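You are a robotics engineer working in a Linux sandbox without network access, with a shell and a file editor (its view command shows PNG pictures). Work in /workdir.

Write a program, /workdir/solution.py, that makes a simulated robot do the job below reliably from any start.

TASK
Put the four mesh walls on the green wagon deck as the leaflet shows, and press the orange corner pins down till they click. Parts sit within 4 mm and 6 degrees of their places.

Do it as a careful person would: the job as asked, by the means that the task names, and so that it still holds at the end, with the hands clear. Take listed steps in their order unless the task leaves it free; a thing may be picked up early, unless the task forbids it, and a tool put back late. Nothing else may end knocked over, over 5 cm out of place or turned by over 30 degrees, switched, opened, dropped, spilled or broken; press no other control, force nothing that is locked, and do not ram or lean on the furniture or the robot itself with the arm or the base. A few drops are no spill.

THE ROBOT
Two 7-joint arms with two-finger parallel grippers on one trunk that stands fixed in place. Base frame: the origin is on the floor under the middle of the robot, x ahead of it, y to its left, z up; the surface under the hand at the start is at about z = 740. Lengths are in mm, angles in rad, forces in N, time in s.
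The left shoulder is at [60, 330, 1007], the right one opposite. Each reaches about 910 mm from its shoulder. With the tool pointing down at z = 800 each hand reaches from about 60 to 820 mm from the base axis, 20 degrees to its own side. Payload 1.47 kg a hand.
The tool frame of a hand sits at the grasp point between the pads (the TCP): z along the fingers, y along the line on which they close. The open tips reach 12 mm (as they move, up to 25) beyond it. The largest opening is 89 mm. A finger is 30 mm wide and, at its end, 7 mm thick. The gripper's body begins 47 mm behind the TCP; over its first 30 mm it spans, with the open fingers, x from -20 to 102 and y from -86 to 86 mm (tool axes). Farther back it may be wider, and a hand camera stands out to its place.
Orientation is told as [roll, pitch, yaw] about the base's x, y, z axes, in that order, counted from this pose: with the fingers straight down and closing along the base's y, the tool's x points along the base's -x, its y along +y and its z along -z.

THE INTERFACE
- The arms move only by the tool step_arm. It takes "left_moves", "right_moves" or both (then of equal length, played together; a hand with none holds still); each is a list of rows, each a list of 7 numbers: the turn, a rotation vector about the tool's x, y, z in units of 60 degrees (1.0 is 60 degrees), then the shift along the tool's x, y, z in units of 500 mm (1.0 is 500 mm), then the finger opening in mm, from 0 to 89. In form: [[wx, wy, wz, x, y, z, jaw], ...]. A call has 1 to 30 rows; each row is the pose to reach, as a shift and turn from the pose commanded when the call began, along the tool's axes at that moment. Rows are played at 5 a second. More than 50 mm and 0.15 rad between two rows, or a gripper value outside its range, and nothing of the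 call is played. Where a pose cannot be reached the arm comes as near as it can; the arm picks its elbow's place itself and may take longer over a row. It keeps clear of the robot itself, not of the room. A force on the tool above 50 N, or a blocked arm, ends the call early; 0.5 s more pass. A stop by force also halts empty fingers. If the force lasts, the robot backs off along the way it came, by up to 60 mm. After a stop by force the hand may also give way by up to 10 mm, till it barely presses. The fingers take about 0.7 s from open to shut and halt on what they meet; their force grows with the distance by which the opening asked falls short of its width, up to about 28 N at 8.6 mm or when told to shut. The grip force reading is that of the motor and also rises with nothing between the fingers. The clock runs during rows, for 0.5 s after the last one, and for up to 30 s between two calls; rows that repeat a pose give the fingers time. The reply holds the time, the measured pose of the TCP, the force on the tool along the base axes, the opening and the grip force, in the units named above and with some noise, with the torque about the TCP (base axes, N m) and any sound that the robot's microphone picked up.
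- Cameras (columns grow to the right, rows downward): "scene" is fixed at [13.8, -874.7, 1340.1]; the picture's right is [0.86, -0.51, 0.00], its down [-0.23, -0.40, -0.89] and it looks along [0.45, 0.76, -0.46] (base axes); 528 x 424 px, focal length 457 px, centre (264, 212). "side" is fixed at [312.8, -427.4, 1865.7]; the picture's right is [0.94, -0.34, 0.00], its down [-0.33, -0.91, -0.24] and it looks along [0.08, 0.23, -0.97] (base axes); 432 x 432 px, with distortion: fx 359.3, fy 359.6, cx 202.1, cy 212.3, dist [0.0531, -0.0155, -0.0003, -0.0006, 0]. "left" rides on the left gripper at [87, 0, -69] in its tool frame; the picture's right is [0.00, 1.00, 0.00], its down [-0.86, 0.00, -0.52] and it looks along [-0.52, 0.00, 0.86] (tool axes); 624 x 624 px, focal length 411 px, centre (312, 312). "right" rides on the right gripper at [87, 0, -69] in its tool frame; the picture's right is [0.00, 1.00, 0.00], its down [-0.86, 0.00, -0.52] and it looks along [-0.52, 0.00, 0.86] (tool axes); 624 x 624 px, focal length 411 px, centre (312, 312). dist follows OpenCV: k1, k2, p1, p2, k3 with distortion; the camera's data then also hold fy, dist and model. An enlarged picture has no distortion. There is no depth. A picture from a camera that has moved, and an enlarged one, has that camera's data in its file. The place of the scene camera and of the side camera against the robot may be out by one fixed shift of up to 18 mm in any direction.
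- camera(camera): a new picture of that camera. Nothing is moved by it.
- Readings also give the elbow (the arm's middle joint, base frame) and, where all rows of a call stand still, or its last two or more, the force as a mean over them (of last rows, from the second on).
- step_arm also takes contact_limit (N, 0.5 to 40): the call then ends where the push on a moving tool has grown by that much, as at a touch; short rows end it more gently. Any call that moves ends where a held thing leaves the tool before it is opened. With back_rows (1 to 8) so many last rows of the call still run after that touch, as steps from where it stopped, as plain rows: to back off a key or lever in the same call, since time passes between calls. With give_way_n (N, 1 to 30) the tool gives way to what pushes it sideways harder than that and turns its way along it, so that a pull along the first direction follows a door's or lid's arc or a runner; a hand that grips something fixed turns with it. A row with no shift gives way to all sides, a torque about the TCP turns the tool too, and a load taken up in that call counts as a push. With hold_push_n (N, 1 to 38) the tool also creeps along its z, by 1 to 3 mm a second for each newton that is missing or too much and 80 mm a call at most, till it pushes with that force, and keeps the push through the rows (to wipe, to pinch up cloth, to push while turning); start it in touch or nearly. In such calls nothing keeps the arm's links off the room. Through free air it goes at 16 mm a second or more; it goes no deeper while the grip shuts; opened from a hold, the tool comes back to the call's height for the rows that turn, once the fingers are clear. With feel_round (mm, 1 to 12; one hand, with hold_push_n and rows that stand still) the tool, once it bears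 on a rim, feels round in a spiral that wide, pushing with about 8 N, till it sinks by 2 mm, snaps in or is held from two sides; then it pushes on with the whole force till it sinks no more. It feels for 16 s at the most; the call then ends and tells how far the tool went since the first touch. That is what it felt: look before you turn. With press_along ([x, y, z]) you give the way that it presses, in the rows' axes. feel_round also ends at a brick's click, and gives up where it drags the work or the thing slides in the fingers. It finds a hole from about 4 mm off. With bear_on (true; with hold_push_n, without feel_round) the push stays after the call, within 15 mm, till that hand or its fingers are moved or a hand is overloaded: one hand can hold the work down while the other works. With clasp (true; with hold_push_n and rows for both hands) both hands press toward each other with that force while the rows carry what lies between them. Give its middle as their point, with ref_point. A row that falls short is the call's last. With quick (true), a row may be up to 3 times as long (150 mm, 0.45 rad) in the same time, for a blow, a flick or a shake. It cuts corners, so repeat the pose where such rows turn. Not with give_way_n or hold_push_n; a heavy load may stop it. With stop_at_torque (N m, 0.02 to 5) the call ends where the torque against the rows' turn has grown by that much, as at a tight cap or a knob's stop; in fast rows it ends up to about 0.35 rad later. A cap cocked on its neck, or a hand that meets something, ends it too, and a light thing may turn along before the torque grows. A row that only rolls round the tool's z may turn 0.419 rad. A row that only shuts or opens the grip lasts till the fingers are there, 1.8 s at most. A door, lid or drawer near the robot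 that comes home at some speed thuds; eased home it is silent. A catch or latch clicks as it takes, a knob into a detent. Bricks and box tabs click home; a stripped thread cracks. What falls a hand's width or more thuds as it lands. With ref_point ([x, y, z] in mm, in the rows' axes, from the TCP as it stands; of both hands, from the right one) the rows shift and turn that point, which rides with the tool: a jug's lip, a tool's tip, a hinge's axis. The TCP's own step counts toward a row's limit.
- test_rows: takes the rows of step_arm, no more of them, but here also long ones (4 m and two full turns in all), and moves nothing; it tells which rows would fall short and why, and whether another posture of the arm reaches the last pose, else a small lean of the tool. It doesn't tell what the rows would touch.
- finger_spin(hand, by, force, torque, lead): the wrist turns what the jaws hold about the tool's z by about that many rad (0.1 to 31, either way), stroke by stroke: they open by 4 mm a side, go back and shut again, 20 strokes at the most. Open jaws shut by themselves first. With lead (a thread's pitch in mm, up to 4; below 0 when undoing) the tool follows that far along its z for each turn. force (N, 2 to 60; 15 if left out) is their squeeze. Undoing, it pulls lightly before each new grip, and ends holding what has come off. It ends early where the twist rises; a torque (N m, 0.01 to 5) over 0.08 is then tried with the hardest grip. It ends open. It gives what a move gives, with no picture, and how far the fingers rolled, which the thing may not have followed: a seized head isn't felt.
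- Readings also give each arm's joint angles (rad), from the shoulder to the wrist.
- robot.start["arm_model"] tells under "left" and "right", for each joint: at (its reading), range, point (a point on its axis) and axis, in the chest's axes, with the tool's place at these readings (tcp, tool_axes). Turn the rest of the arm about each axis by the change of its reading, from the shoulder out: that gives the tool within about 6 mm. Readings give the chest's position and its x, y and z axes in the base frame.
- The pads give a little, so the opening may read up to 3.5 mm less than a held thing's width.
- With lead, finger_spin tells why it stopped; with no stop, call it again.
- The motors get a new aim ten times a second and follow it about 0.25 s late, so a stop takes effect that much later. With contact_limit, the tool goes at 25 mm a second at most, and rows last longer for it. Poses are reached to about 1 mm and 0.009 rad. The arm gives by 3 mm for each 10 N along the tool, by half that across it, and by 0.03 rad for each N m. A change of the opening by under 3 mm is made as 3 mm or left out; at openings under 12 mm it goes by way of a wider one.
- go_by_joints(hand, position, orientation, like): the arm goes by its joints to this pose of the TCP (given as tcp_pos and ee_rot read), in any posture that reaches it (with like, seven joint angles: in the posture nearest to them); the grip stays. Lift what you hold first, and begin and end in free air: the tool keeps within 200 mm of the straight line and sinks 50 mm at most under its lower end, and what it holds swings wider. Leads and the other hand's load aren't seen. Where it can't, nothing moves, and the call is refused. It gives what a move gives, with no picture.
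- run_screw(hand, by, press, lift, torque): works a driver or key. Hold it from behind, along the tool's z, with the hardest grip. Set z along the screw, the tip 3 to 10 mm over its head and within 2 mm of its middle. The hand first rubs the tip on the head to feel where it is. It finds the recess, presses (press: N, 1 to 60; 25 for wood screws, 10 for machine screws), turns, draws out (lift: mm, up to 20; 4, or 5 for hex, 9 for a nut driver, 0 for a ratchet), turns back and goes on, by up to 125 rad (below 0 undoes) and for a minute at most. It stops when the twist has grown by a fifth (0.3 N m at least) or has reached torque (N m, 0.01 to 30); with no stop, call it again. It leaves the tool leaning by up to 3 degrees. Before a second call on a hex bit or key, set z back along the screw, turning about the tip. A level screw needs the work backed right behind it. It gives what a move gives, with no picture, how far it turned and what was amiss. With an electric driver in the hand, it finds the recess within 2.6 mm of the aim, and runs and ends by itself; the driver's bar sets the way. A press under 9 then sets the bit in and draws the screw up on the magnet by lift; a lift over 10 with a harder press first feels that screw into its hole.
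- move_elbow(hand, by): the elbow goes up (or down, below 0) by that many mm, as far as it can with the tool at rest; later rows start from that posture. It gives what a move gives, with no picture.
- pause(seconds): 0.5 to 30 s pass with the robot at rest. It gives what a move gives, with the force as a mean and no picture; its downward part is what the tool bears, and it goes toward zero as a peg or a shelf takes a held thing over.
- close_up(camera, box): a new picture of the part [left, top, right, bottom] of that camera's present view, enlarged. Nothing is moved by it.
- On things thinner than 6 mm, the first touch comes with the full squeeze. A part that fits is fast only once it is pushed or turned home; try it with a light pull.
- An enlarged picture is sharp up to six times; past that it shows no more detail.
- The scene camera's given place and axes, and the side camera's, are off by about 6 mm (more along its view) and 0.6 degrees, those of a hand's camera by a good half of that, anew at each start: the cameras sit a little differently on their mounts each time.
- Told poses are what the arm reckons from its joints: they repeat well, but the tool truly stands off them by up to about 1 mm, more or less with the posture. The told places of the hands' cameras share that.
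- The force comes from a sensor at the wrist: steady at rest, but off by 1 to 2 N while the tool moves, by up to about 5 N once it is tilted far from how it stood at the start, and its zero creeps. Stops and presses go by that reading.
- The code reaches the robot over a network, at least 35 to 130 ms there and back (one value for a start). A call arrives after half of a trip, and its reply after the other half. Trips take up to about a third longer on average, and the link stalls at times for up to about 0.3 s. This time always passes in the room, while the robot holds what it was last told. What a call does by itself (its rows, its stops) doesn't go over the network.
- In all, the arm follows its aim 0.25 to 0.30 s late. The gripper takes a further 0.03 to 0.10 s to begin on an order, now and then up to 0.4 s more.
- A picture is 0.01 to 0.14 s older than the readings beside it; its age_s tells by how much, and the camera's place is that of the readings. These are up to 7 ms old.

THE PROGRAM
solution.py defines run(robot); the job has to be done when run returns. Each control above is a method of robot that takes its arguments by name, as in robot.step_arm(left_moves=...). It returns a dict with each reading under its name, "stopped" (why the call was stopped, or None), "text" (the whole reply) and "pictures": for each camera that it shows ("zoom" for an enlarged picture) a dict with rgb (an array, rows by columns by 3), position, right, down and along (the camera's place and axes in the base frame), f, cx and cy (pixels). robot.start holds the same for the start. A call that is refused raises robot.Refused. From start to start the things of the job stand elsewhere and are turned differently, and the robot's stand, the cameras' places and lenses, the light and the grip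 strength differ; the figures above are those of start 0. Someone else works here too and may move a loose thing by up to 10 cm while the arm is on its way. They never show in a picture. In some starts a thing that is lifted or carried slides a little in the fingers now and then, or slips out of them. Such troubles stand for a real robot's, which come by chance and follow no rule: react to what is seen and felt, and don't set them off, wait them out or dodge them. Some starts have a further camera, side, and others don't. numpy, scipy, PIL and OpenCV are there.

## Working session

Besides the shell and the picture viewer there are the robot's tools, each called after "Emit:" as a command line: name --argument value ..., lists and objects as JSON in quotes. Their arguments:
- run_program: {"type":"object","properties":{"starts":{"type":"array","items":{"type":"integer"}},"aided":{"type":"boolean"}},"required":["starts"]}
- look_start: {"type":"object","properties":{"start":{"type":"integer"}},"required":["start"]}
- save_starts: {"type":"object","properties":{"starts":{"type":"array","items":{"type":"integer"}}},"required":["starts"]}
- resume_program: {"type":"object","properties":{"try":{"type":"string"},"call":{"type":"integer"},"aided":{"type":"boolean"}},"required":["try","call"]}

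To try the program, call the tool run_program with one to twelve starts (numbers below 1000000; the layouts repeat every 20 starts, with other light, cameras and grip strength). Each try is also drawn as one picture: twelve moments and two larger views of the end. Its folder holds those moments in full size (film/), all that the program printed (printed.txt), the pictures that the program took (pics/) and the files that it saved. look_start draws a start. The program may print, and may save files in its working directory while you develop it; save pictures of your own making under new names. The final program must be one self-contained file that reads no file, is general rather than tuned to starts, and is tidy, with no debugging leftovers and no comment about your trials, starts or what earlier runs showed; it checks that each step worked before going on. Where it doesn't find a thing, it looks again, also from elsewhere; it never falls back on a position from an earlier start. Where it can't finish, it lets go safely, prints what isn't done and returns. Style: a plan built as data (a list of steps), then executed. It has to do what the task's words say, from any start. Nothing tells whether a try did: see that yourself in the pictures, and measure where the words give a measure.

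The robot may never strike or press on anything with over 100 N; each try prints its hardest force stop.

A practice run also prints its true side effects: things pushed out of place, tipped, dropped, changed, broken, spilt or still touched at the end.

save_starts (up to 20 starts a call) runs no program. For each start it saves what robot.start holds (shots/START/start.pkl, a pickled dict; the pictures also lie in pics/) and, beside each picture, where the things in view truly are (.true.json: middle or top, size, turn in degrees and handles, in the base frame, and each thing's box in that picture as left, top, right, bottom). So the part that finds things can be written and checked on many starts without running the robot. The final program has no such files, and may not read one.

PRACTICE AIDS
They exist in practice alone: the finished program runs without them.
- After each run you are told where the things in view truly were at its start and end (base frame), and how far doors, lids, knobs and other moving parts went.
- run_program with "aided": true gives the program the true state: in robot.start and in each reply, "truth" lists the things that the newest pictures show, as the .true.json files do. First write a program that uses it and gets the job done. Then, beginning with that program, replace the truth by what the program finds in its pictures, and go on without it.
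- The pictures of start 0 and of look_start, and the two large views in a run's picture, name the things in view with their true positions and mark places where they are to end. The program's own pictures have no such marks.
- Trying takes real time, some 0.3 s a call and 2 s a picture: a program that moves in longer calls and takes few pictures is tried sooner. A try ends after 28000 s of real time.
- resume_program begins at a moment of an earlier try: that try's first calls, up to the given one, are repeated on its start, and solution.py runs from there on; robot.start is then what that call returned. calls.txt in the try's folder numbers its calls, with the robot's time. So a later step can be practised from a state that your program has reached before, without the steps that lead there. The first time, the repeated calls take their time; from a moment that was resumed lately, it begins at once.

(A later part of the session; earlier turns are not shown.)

View /workdir/v/a.jpg

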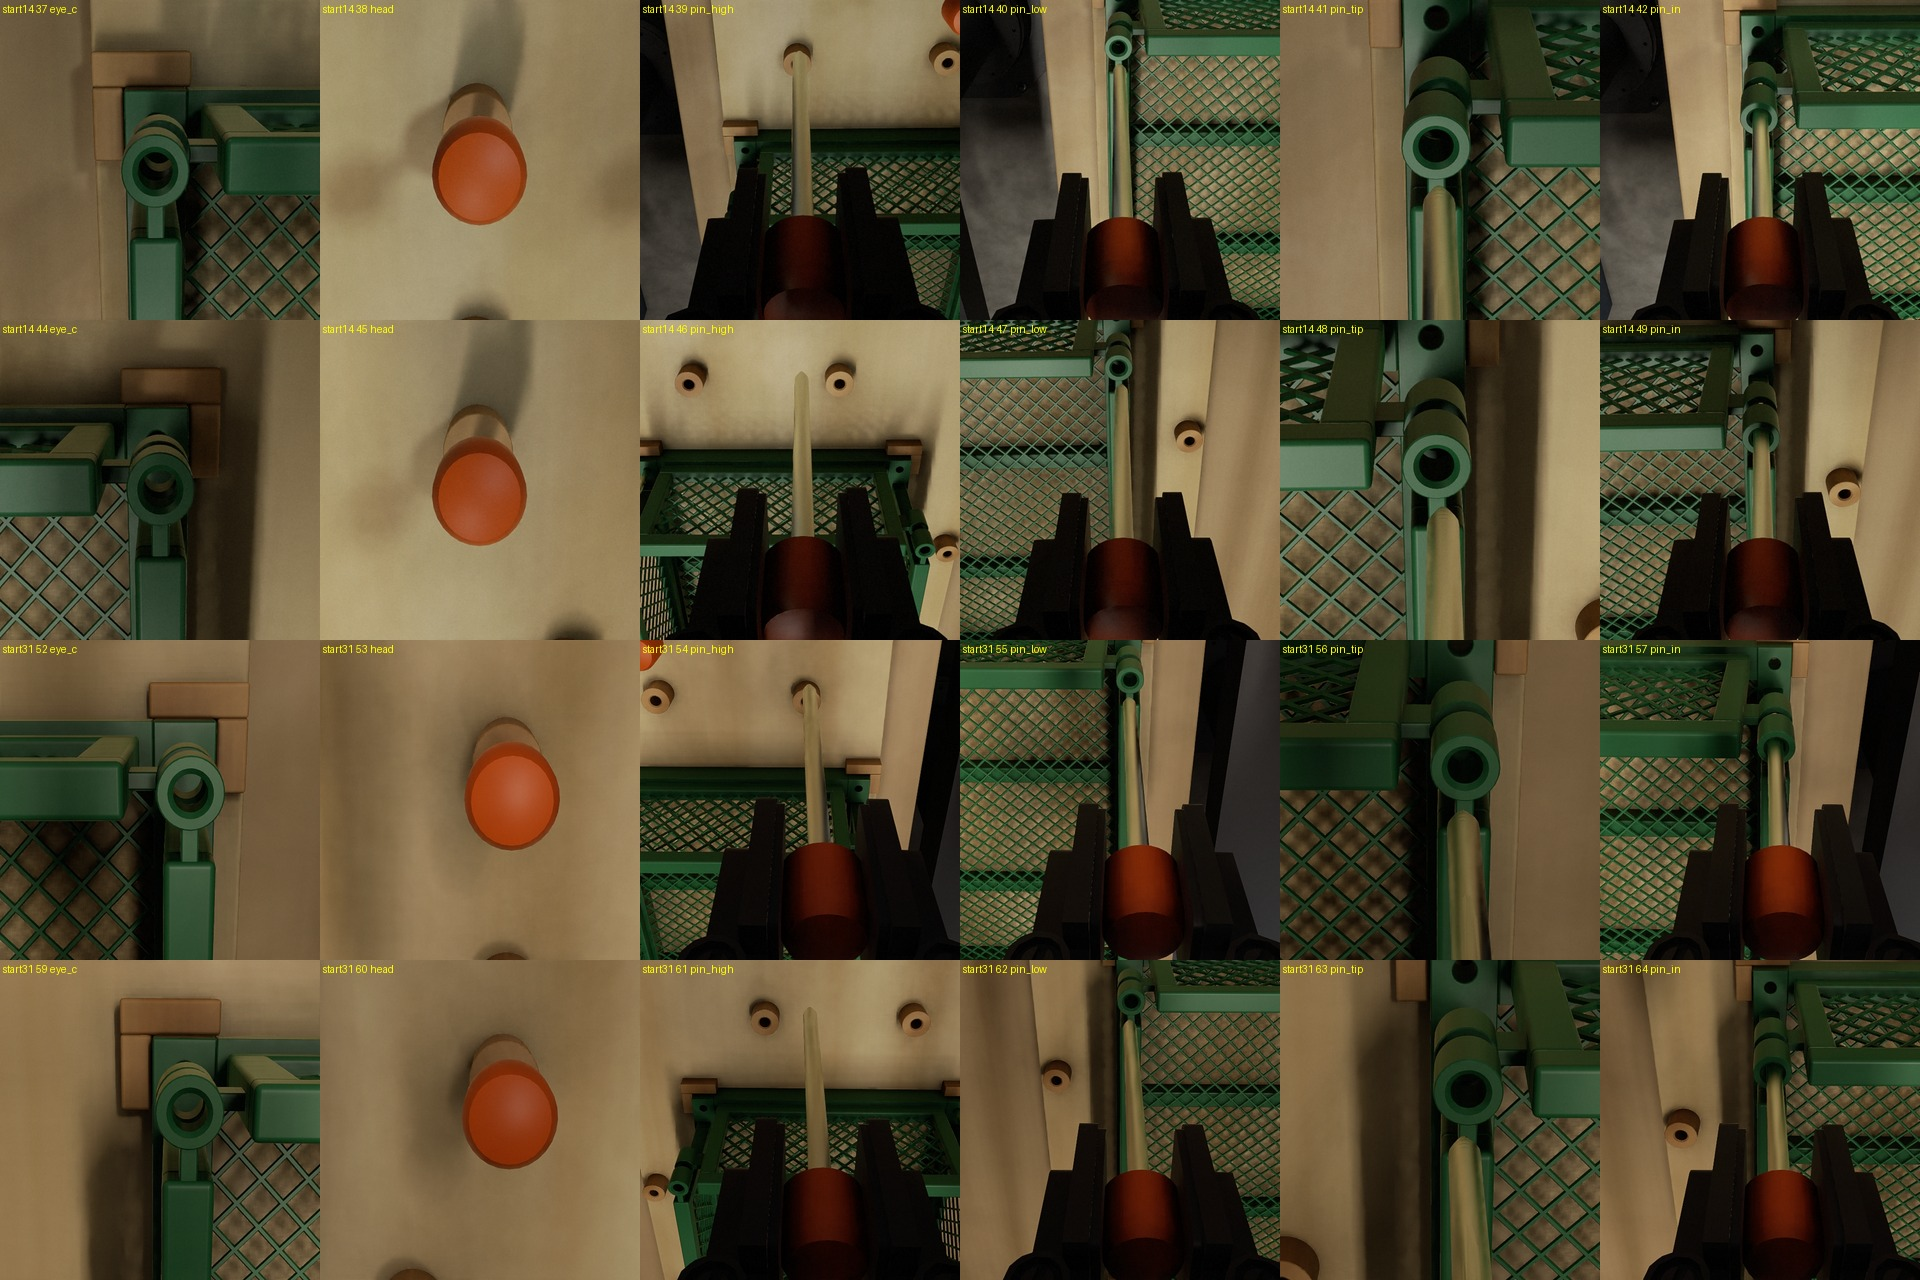

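```bash
cd /workdir && cat lib0.py && cat collect_body.py && ls runs runs/011_start14 | head -60
```

```text
import numpy as np, pickle
from scipy.spatial.transform import Rotation as Rot
VERB = False
R0 = np.diag([-1.0, 1.0, -1.0])
def rpy(r=0, p=0, y=0):
    return Rot.from_euler("xyz", [r, p, y]).as_matrix() @ R0
class Arm:
    def __init__(s, robot, side):
        s.robot, s.side = robot, side
        s.take(robot.start); s.cp, s.cR = s.p.copy(), s.R.copy(); s.jaw = 89 if s.w > 85 else 0
    def take(s, r):
        s.r = r
        s.p = np.array(r[s.side+"_tcp_pos"], float); s.R = rpy(*r[s.side+"_ee_rot"])
        s.f = np.array(r[s.side+"_ft_force"]); s.t = np.array(r[s.side+"_ft_torque"]); s.w = r[s.side+"_grip_width"]
    def go(s, p=None, R=None, jaw=None, step=40, hold=0, say=False, **kw):
        p = s.cp if p is None else np.array(p, float); R = s.cR if R is None else R
        if jaw is not None: s.jaw = jaw
        d = s.cR.T @ (p - s.cp); w = Rot.from_matrix(s.cR.T @ R).as_rotvec()
        n = int(max(1, np.ceil(np.linalg.norm(d)/step), np.ceil(np.linalg.norm(w)/0.13)))
        if n + hold > 30:
            s.go(s.cp + (p-s.cp)/2, s.cR @ Rot.from_rotvec(w/2).as_matrix(), step=step, **kw)
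            return s.go(p, R, step=step, hold=hold, say=say, **kw)
        rows = [[*(w*k/n/(np.pi/3)), *(d*k/n/500), s.jaw] for k in range(1, n+1)]
        rows += [rows[-1]]*hold
        rows = [[float(x) for x in r] for r in rows]
        r = s.robot.step_arm(**{s.side+"_moves": rows}, **kw)
        s.take(r)
        s.cp, s.cR = p.copy(), R.copy()
        if r["stopped"]: s.cp, s.cR = s.p.copy(), s.R.copy()
        if say: print(r["text"], list(r["pictures"]) if r.get("pictures") else None)
        if VERB or r["stopped"] and "changed by as much" not in r["stopped"]: print(s.side, "t", r["time_s"], "want", p.round(1), "err", (s.p-p).round(1), "rot", Rot.from_matrix(s.R@R.T).as_rotvec().round(4), "f", s.f, s.t, "w", s.w, r["stopped"])
        return r
def proj(c, P):
    d = np.atleast_2d(P) - c["position"]
    z = d @ c["along"]
    return np.stack([c["cx"] + c["f"]*(d@c["right"])/z, c["cy"] + c["f"]*(d@c["down"])/z], -1)
def zoom(robot, cam, c, P, half=52):
    u, v = proj(c, P)[0]
    u = np.clip(u, half, 624-half); v = np.clip(v, half, 624-half)
    return robot.close_up(camera=cam, box=[int(u-half), int(v-half), int(u+half), int(v+half)])["pictures"]["zoom"]
def things(r):
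    T = r["truth"]; return T["things"] if isinstance(T, dict) else T
def sound(r):
    return [l for l in r["text"].split("\n") if not l.startswith(("left","right","chest","time_s"))]
def look_pose(cam, target, up=(0,0,1), flip=False):
    """tool pose whose camera at cam looks at target; tool x side up"""
    a = np.array(target, float)-cam; a /= np.linalg.norm(a)
    r = np.cross(a, up); r /= np.linalg.norm(r)
    if flip: r = -r
    d = np.cross(a, r)
    C = np.stack([r, d, a], 1)
    Ct = np.array([[0,1,0],[-0.8558,0,-0.5172],[-0.5172,0,0.8558]]).T
    R = Rot.from_matrix(C @ Ct.T).as_matrix()
    return np.array(cam) - R @ np.array([87,0,-69.]), R
np.set_printoptions(suppress=True, precision=3, linewidth=200)
_LOG=open("log.txt","w")
_print=print
def print(*a): _print(*a, file=_LOG, flush=True)
DATA=[]
def run(robot):
    try: job(robot)
    except StopIteration: print("LOST")
    finally: pickle.dump(DATA, open("data.pkl","wb"))
def job(robot):
    T = things(robot.start)
    D = np.array([t for t in T if t["name"]=="wagon deck"][0]["centre"]); D[2]=772
    A = {1: Arm(robot,"left"), -1: Arm(robot,"right")}
    DATA.append(dict(tag="D", D=D))
    def home(s): return np.array([380, s*520, 1100.])
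    def snap(a, tag, box=None):
        r = robot.camera(camera=a.side) if box is None else robot.close_up(camera=a.side, box=box)
        pic = r["pictures"][a.side if box is None else "zoom"]
        DATA.append(dict(tag=tag, side=a.side, pic=pic, tcp=a.p.copy(), R=a.R.copy(), truth=things(r), q=a.r.get(a.side+"_joint angles")))
        return pic
    def zoomat(a, tag, P, half):
        c = dict(position=a.p+a.R@[87,0,-69.], right=a.R@[0,1,0.], down=a.R@[-0.8558,0,-0.5172], along=a.R@[-0.5172,0,0.8558], f=411.4, cx=312, cy=312)
        u,v = np.clip(proj(c,P)[0], half, 624-half)
        return snap(a, tag, [int(u-half),int(v-half),int(u+half),int(v+half)])
    order = [1,-1] if A[1].p[1] > -A[-1].p[1] else [-1,1]
    for s in order:
        a = A[s]
        r = robot.go_by_joints(hand=a.side, position=home(s).tolist(), orientation=[0,0,float(np.pi)], like=[-0.5,-.4,0,2.1,0,1.43,-0.5])
        a.take(r); a.cp, a.cR = home(s), rpy(0,0,np.pi)
    def view(a, cam, yaw, lean=0.0, roll=0.0):
        R = rpy(0,0,yaw) @ Rot.from_euler("yx",[lean,roll]).as_matrix()
        a.go(np.array(cam)-R@[87,0,-69.], R, hold=1)
        print("view", a.side, (a.p-a.cp).round(1), a.r[a.side+"_joint angles"], a.r["time_s"])
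    for s in (1,-1):
        a = A[s]
        view(a, D+[150,s*290,390], np.pi); snap(a,"survey")
        view(a, D+[60,s*230,390], np.pi+s*np.pi/2); snap(a,"survey")
        view(a, D+[-10,s*130,300], np.pi+s*np.pi/2, 0.25); snap(a,"survey")
        view(a, D+[130,0,320], np.pi); snap(a,"survey")
        view(a, D+[-20,s*30,360], np.pi, 0.45); snap(a,"survey")
        view(a, D+[40,-s*60,400], np.pi-s*np.pi/2); snap(a,"survey")
        a.go(home(s), rpy(0,0,np.pi))
    def settle(a, p, R):
        a.go(p, hold=1)
        for k in range(2): a.go(a.cp + (p - a.p)*[1,1,0], R @ a.R.T @ a.cR, hold=1)
        return a.cp - p
    def alive(a, tag):
        if a.w < 5: print("lost at", tag, a.r["time_s"], a.p); raise StopIteration
    def wall(s, name, src, dst, yaw):
        a = A[s]; R = rpy(0,0,yaw); ex = R[:,0]; half = 115 if name[0]=="s" else 200; ez = 76 if name[0]=="s" else 98
        src = D+src; dst = D+dst
        a.jaw = 89
        view(a, dst+ex*(half-40)+[0,0,330], yaw); snap(a,"place")
        for e in (-1,1):
            view(a, src+ex*(e*half+25)+[0,0,300], yaw); zoomat(a,"eye_"+name[0], src+ex*e*half+[0,0,ez], 78)
        a.go([*src[:2], 990], R, jaw=40)
        a.go([*src[:2], 862], hold=1)
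        a.go(jaw=0, hold=3)
        a.go([*src[:2], 890], step=12); alive(a,"lift")
        a.go([*src[:2], 1040]); alive(a,"high"); snap(a,"bar_high")
        a.go([*dst[:2], 1040]); alive(a,"over")
        off = settle(a, np.array([*dst[:2], 905]), R); alive(a,"low"); snap(a,"bar_low")
        r = a.go(np.array([*dst[:2], 858])+off, step=5, contact_limit=8); snap(a,"bar_in")
        a.go(jaw=40, hold=2)
        a.go([*a.cp[:2], 1040])
        a.go(home(s), rpy(0,0,np.pi))
    def pin(s, src, dst):
        a = A[s]; src = D+src; dst = D+dst; R1 = rpy(0,0,np.pi+s*np.pi/2); ex = R1[:,0]
        a.jaw = 89
        view(a, dst+ex*25+[0,0,300], np.pi+s*np.pi/2); zoomat(a,"eye_c", dst+[0,0,100], 78)
        view(a, src+ex*25+[0,0,300], np.pi+s*np.pi/2); zoomat(a,"head", src+[0,0,100], 78)
        a.go([*src[:2], 990], jaw=45)
        a.go([*src[:2], 877], hold=1)
        a.go(jaw=0, hold=3)
        a.go([*src[:2], 930], step=12); alive(a,"plift")
        a.go([*src[:2], 1050]); alive(a,"phigh")
        snap(a,"pin_high",[172,215,452,495])
        a.go([*dst[:2], 1050]); alive(a,"pover")
        off = settle(a, np.array([*dst[:2], 1025]), R1); alive(a,"plow")
        snap(a,"pin_low",[162,200,462,500]); snap(a,"pin_tip",[252,190,372,310])
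        r = a.go(np.array([*dst[:2], 935])+off, step=5, contact_limit=3); print("drag at", a.p-dst, a.f, a.r[a.side+"_joint angles"])
        snap(a,"pin_in",[162,200,462,500])
        a.go(jaw=45, hold=2)
        a.go([*a.cp[:2], 1000]); snap(a,"pin_free"); a.go(jaw=0, hold=1)
        a.go([*a.cp[:2], 950], step=5, contact_limit=3)
        fs = []
        for k in range(22):
            e = dst[:2] - a.p[:2] if a.p[2] > 931 else 0.4*a.f[:2]
            r = a.go([*(a.cp[:2]+e), a.cp[2]-6], R1 @ a.R.T @ a.cR, hold=1); fs.append(int(a.f[2]))
            if "heard" in r["text"] or a.f[2] > 38 or r["stopped"]: break
        print("  ", fs, sound(r), a.p-dst)
        a.go([*a.cp[:2], 1030], R1)
    for s in (1,-1): wall(s, "short mesh end", [-5,s*285,0], [0,s*200,0], np.pi)
    s = 1 if D[1] < 0 else -1
    wall(s, "long mesh side", [177,s*220,0], [-115,0,0], np.pi-s*np.pi/2)
    wall(-s, "long mesh side", [177,-s*220,0], [115,0,0], np.pi+s*np.pi/2)
    for s in (1,-1):
        pin(s, [-66,s*365,0], [-115,s*200,0])
        pin(s, [24,s*365,0], [115,s*200,0])
        A[s].jaw=89
        view(A[s], D+[130,s*100,380], np.pi); snap(A[s],"end")
        A[s].go(home(s))
runs:
002_start5
003_start4
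004_start4
005_start4
006_start4
007_start0
007_start1
007_start2
007_start3
007_start5
007_start6
008_start10
008_start11
008_start12
008_start13
008_start14
008_start15
008_start16
008_start17
008_start18
008_start7
008_start8
008_start9
009_start1
010_start1
011_start1
011_start14
011_start18
011_start29
011_start31
011_start6

runs/011_start14:
calls.txt
data.pkl
film
film.png
log.txt
pics
printed.txt
solution.py
```

```bash
cd /workdir && cat dsheet.py sheet.py kin.py && ls shots/0 shots/0/pics && nproc && free -g
```

```text
import sys,pickle
from PIL import Image, ImageDraw
out, cols, size, tags = sys.argv[1], int(sys.argv[2]), int(sys.argv[3]), sys.argv[4].split(',')
items=[]
for d in sys.argv[5:]:
    d,_,sl=d.partition(':')
    x=[(d[-7:],i,e) for i,e in enumerate(pickle.load(open(d+'/data.pkl','rb'))) if e['tag'] in tags]
    items+= x[slice(*[int(k) if k else None for k in sl.split(':')])] if sl else x
M = Image.new('RGB', (size*cols, size*((len(items)+cols-1)//cols)))
for k,(d,i,e) in enumerate(items):
    im=Image.fromarray(e['pic']['rgb']).resize((size,size),Image.LANCZOS)
    ImageDraw.Draw(im).text((3,3),f"{d} {i} {e['tag']}",fill=(255,255,0)); M.paste(im,(size*(k%cols),size*(k//cols)))
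M.save(out,quality=92)
import sys, glob
from PIL import Image, ImageDraw
out, cols, size = sys.argv[1], int(sys.argv[2]), int(sys.argv[3])
fs = sys.argv[4:]
rows = (len(fs)+cols-1)//cols
M = Image.new('RGB', (size*cols, size*rows))
for i, f in enumerate(fs):
    im = Image.open(f).convert('RGB'); k = size/max(im.size)
    im = im.resize((int(im.width*k), int(im.height*k)), Image.LANCZOS)
    ImageDraw.Draw(im).text((3, 3), f.split('/')[-1], fill=(255,255,0))
    M.paste(im, (size*(i%cols), size*(i//cols)))
M.save(out, quality=92)
import numpy as np, pickle
from scipy.spatial.transform import Rotation as Rot
from scipy.optimize import least_squares
def fk(m, q):
    R=np.eye(3); t=np.zeros(3); pts=[]
    for a,p,ax,qq in zip(m['at'],m['point'],m['axis'],q):
        ax=np.array(ax)/np.linalg.norm(ax); p=np.array(p)
        pts.append(R@p+t)
        Rj=Rot.from_rotvec(ax*(qq-a)).as_matrix()
        t=R@(p-Rj@p)+t; R=R@Rj
    return R@np.array(m['tcp'])+t+[0,0,1007], R@np.array(m['tool_axes']).T, np.array(pts)+[0,0,1007]
def ik(m,p,R,q0):
    def f(q):
        a,B,_=fk(m,q)
        return np.r_[a-p,300*Rot.from_matrix(B@R.T).as_rotvec(), 5*q[2]]
    return least_squares(f,q0,bounds=np.array(m['range']).T)
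if __name__=="__main__":
    from lib0 import rpy
    for i in range(20):
        s=pickle.load(open(f'shots/{i}/start.pkl','rb'))
        print(i,s['left_joint angles'],s['right_joint angles'])
    for side,sg in (('left',1),('right',-1)):
        m=s['arm_model'][side]
        for p,y in (([420,sg*300,1080],180),([259,-sg*100,872],90),([259,-sg*100,872],270),([651,sg*120,872],90),([651,sg*120,872],270),([308,sg*265,885],180),([308,sg*465,885],180),([259,sg*100,885],180),([259,sg*300,885],180)):
            r=ik(m,np.array(p),rpy(0,0,np.radians(y)),[0,-.3,0,1.8,0,1.4,0])
            print(side,p,y,r.x.round(2),round(r.cost,2),fk(m,r.x)[2][3].round())
shots/0:
pics
start.pkl

shots/0/pics:
000_left.json
000_left.png
000_left.true.json
000_right.json
000_right.png
000_right.true.json
000_scene.json
000_scene.png
000_scene.true.json
000_side.json
000_side.png
000_side.true.json
2
               total        used        free      shared  buff/cache   available
Mem:               3           0           3           0           0           3
Swap:              0           0           0
```

```bash
cd /workdir && python3 dsheet.py v/a.jpg 3 624 survey runs/011_start14:0:6 && python3 dsheet.py v/b.jpg 3 624 survey runs/011_start31:6:12
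```

```text
(no output)
```

View /workdir/v/a.jpg

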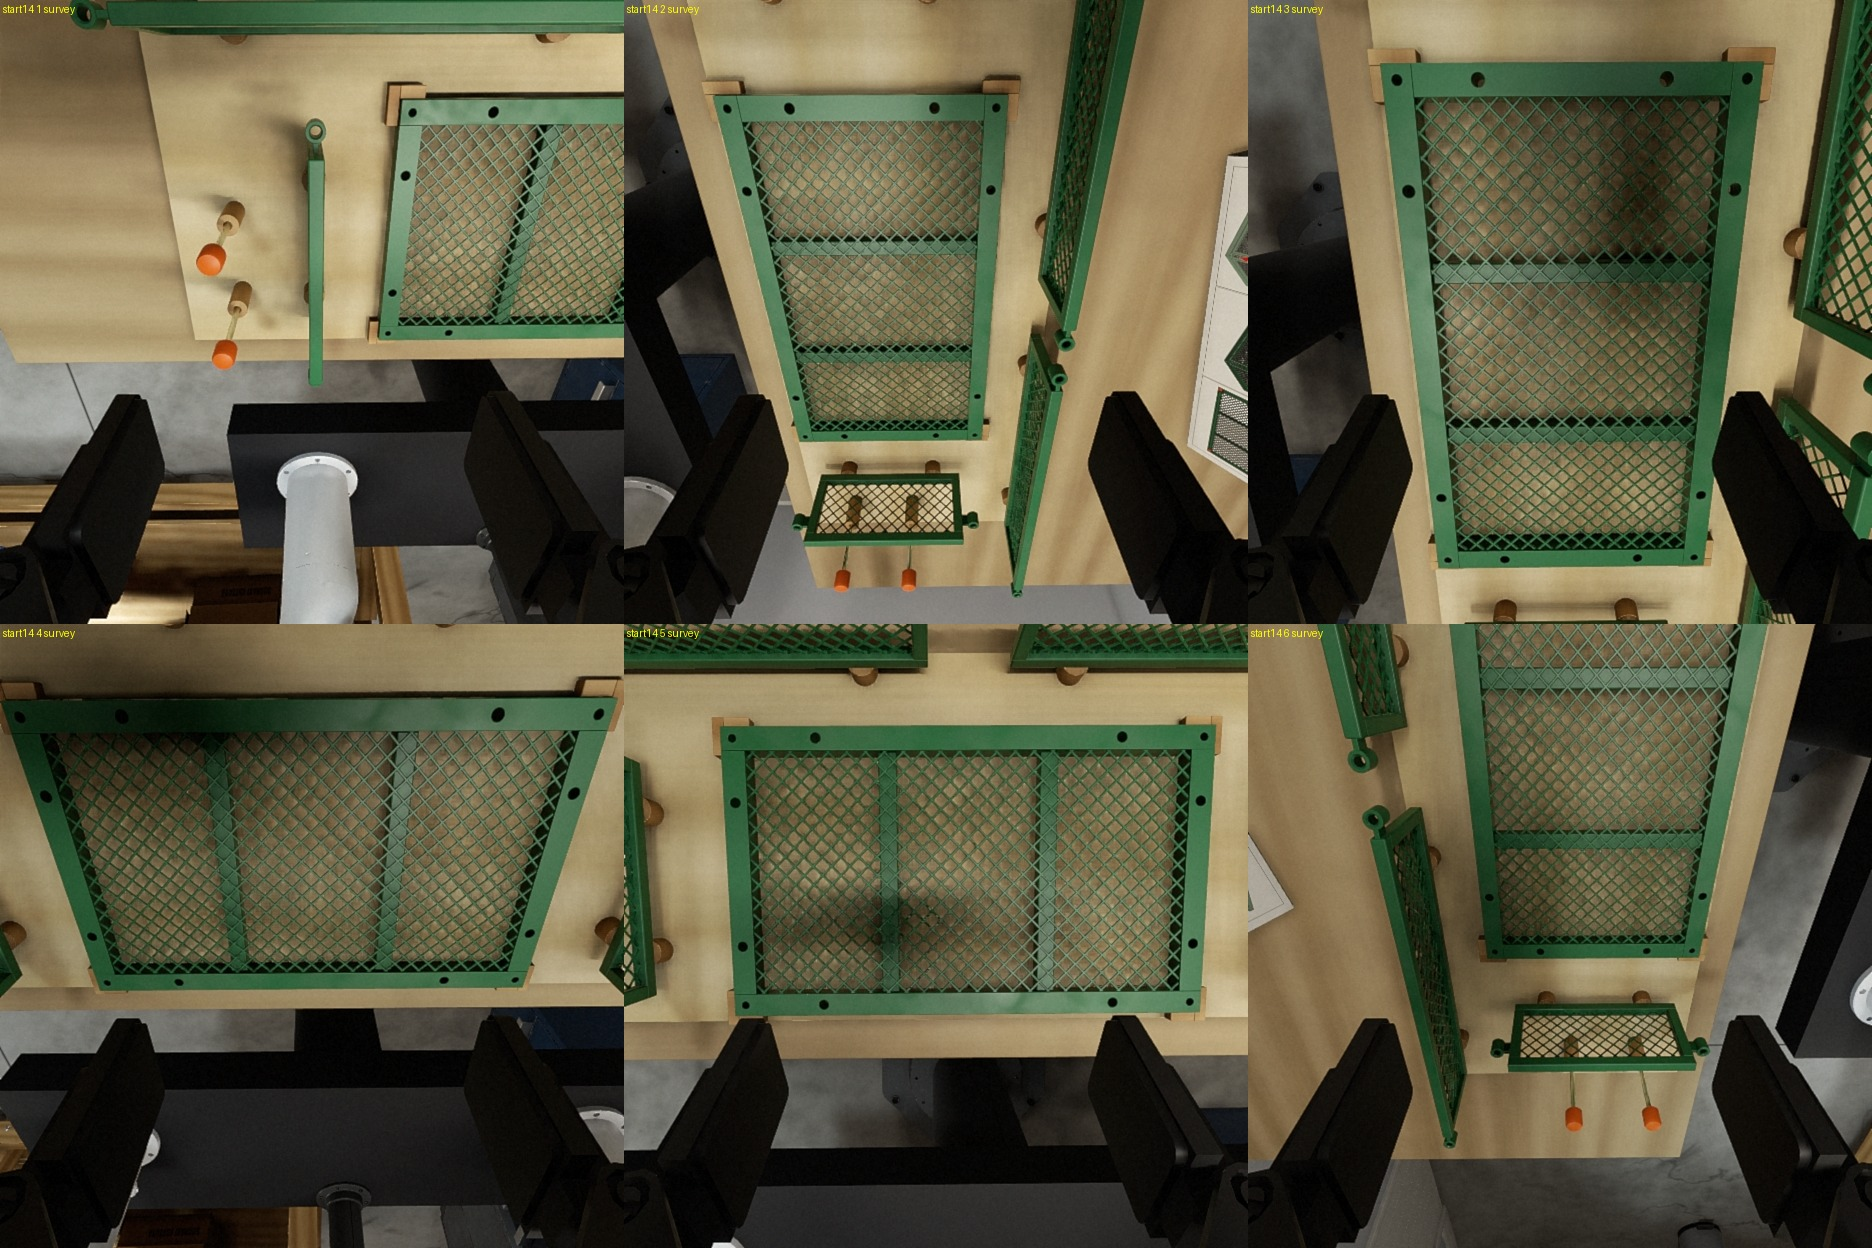

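View /workdir/start0/pics/000_scene.png

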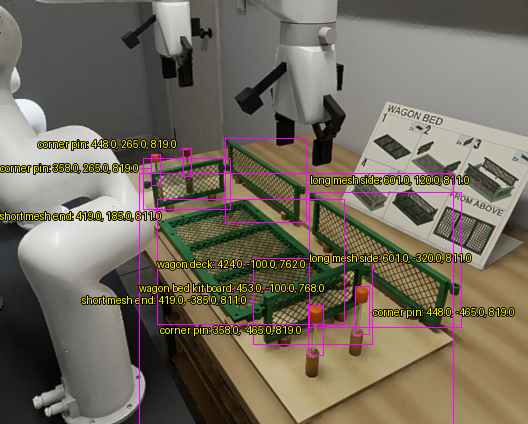

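```bash
cd /workdir && ls runs/011_start14/pics | head -5; cat > col.py <<'E'
import pickle, numpy as np, cv2
from PIL import Image
ims=[]
for i in range(20):
    s=pickle.load(open(f'shots/{i}/start.pkl','rb'))
    best=None
    for c in ('left','right'):
        ims.append(s['pictures'][c]['rgb'])
M=np.vstack([np.hstack([cv2.resize(im,(240,240),interpolation=cv2.INTER_AREA) for im in ims[r*8:r*8+8]]) for r in range(5)])
Image.fromarray(M).save('v/a.jpg',quality=92)
f=M.astype(np.float32)
g=(f[...,1]-np.maximum(f[...,0],f[...,2]))/(f[...,1]+10)
o=(f[...,0]-f[...,1])/(f[...,0]+10)
Image.fromarray(np.clip(np.stack([(o-.3)*600,g*600,0*g],-1),0,255).astype(np.uint8)).save('v/b.jpg',quality=92)
E
python3 col.py
```

```text
000_left.json
000_left.png
000_right.json
000_right.png
000_scene.json
```

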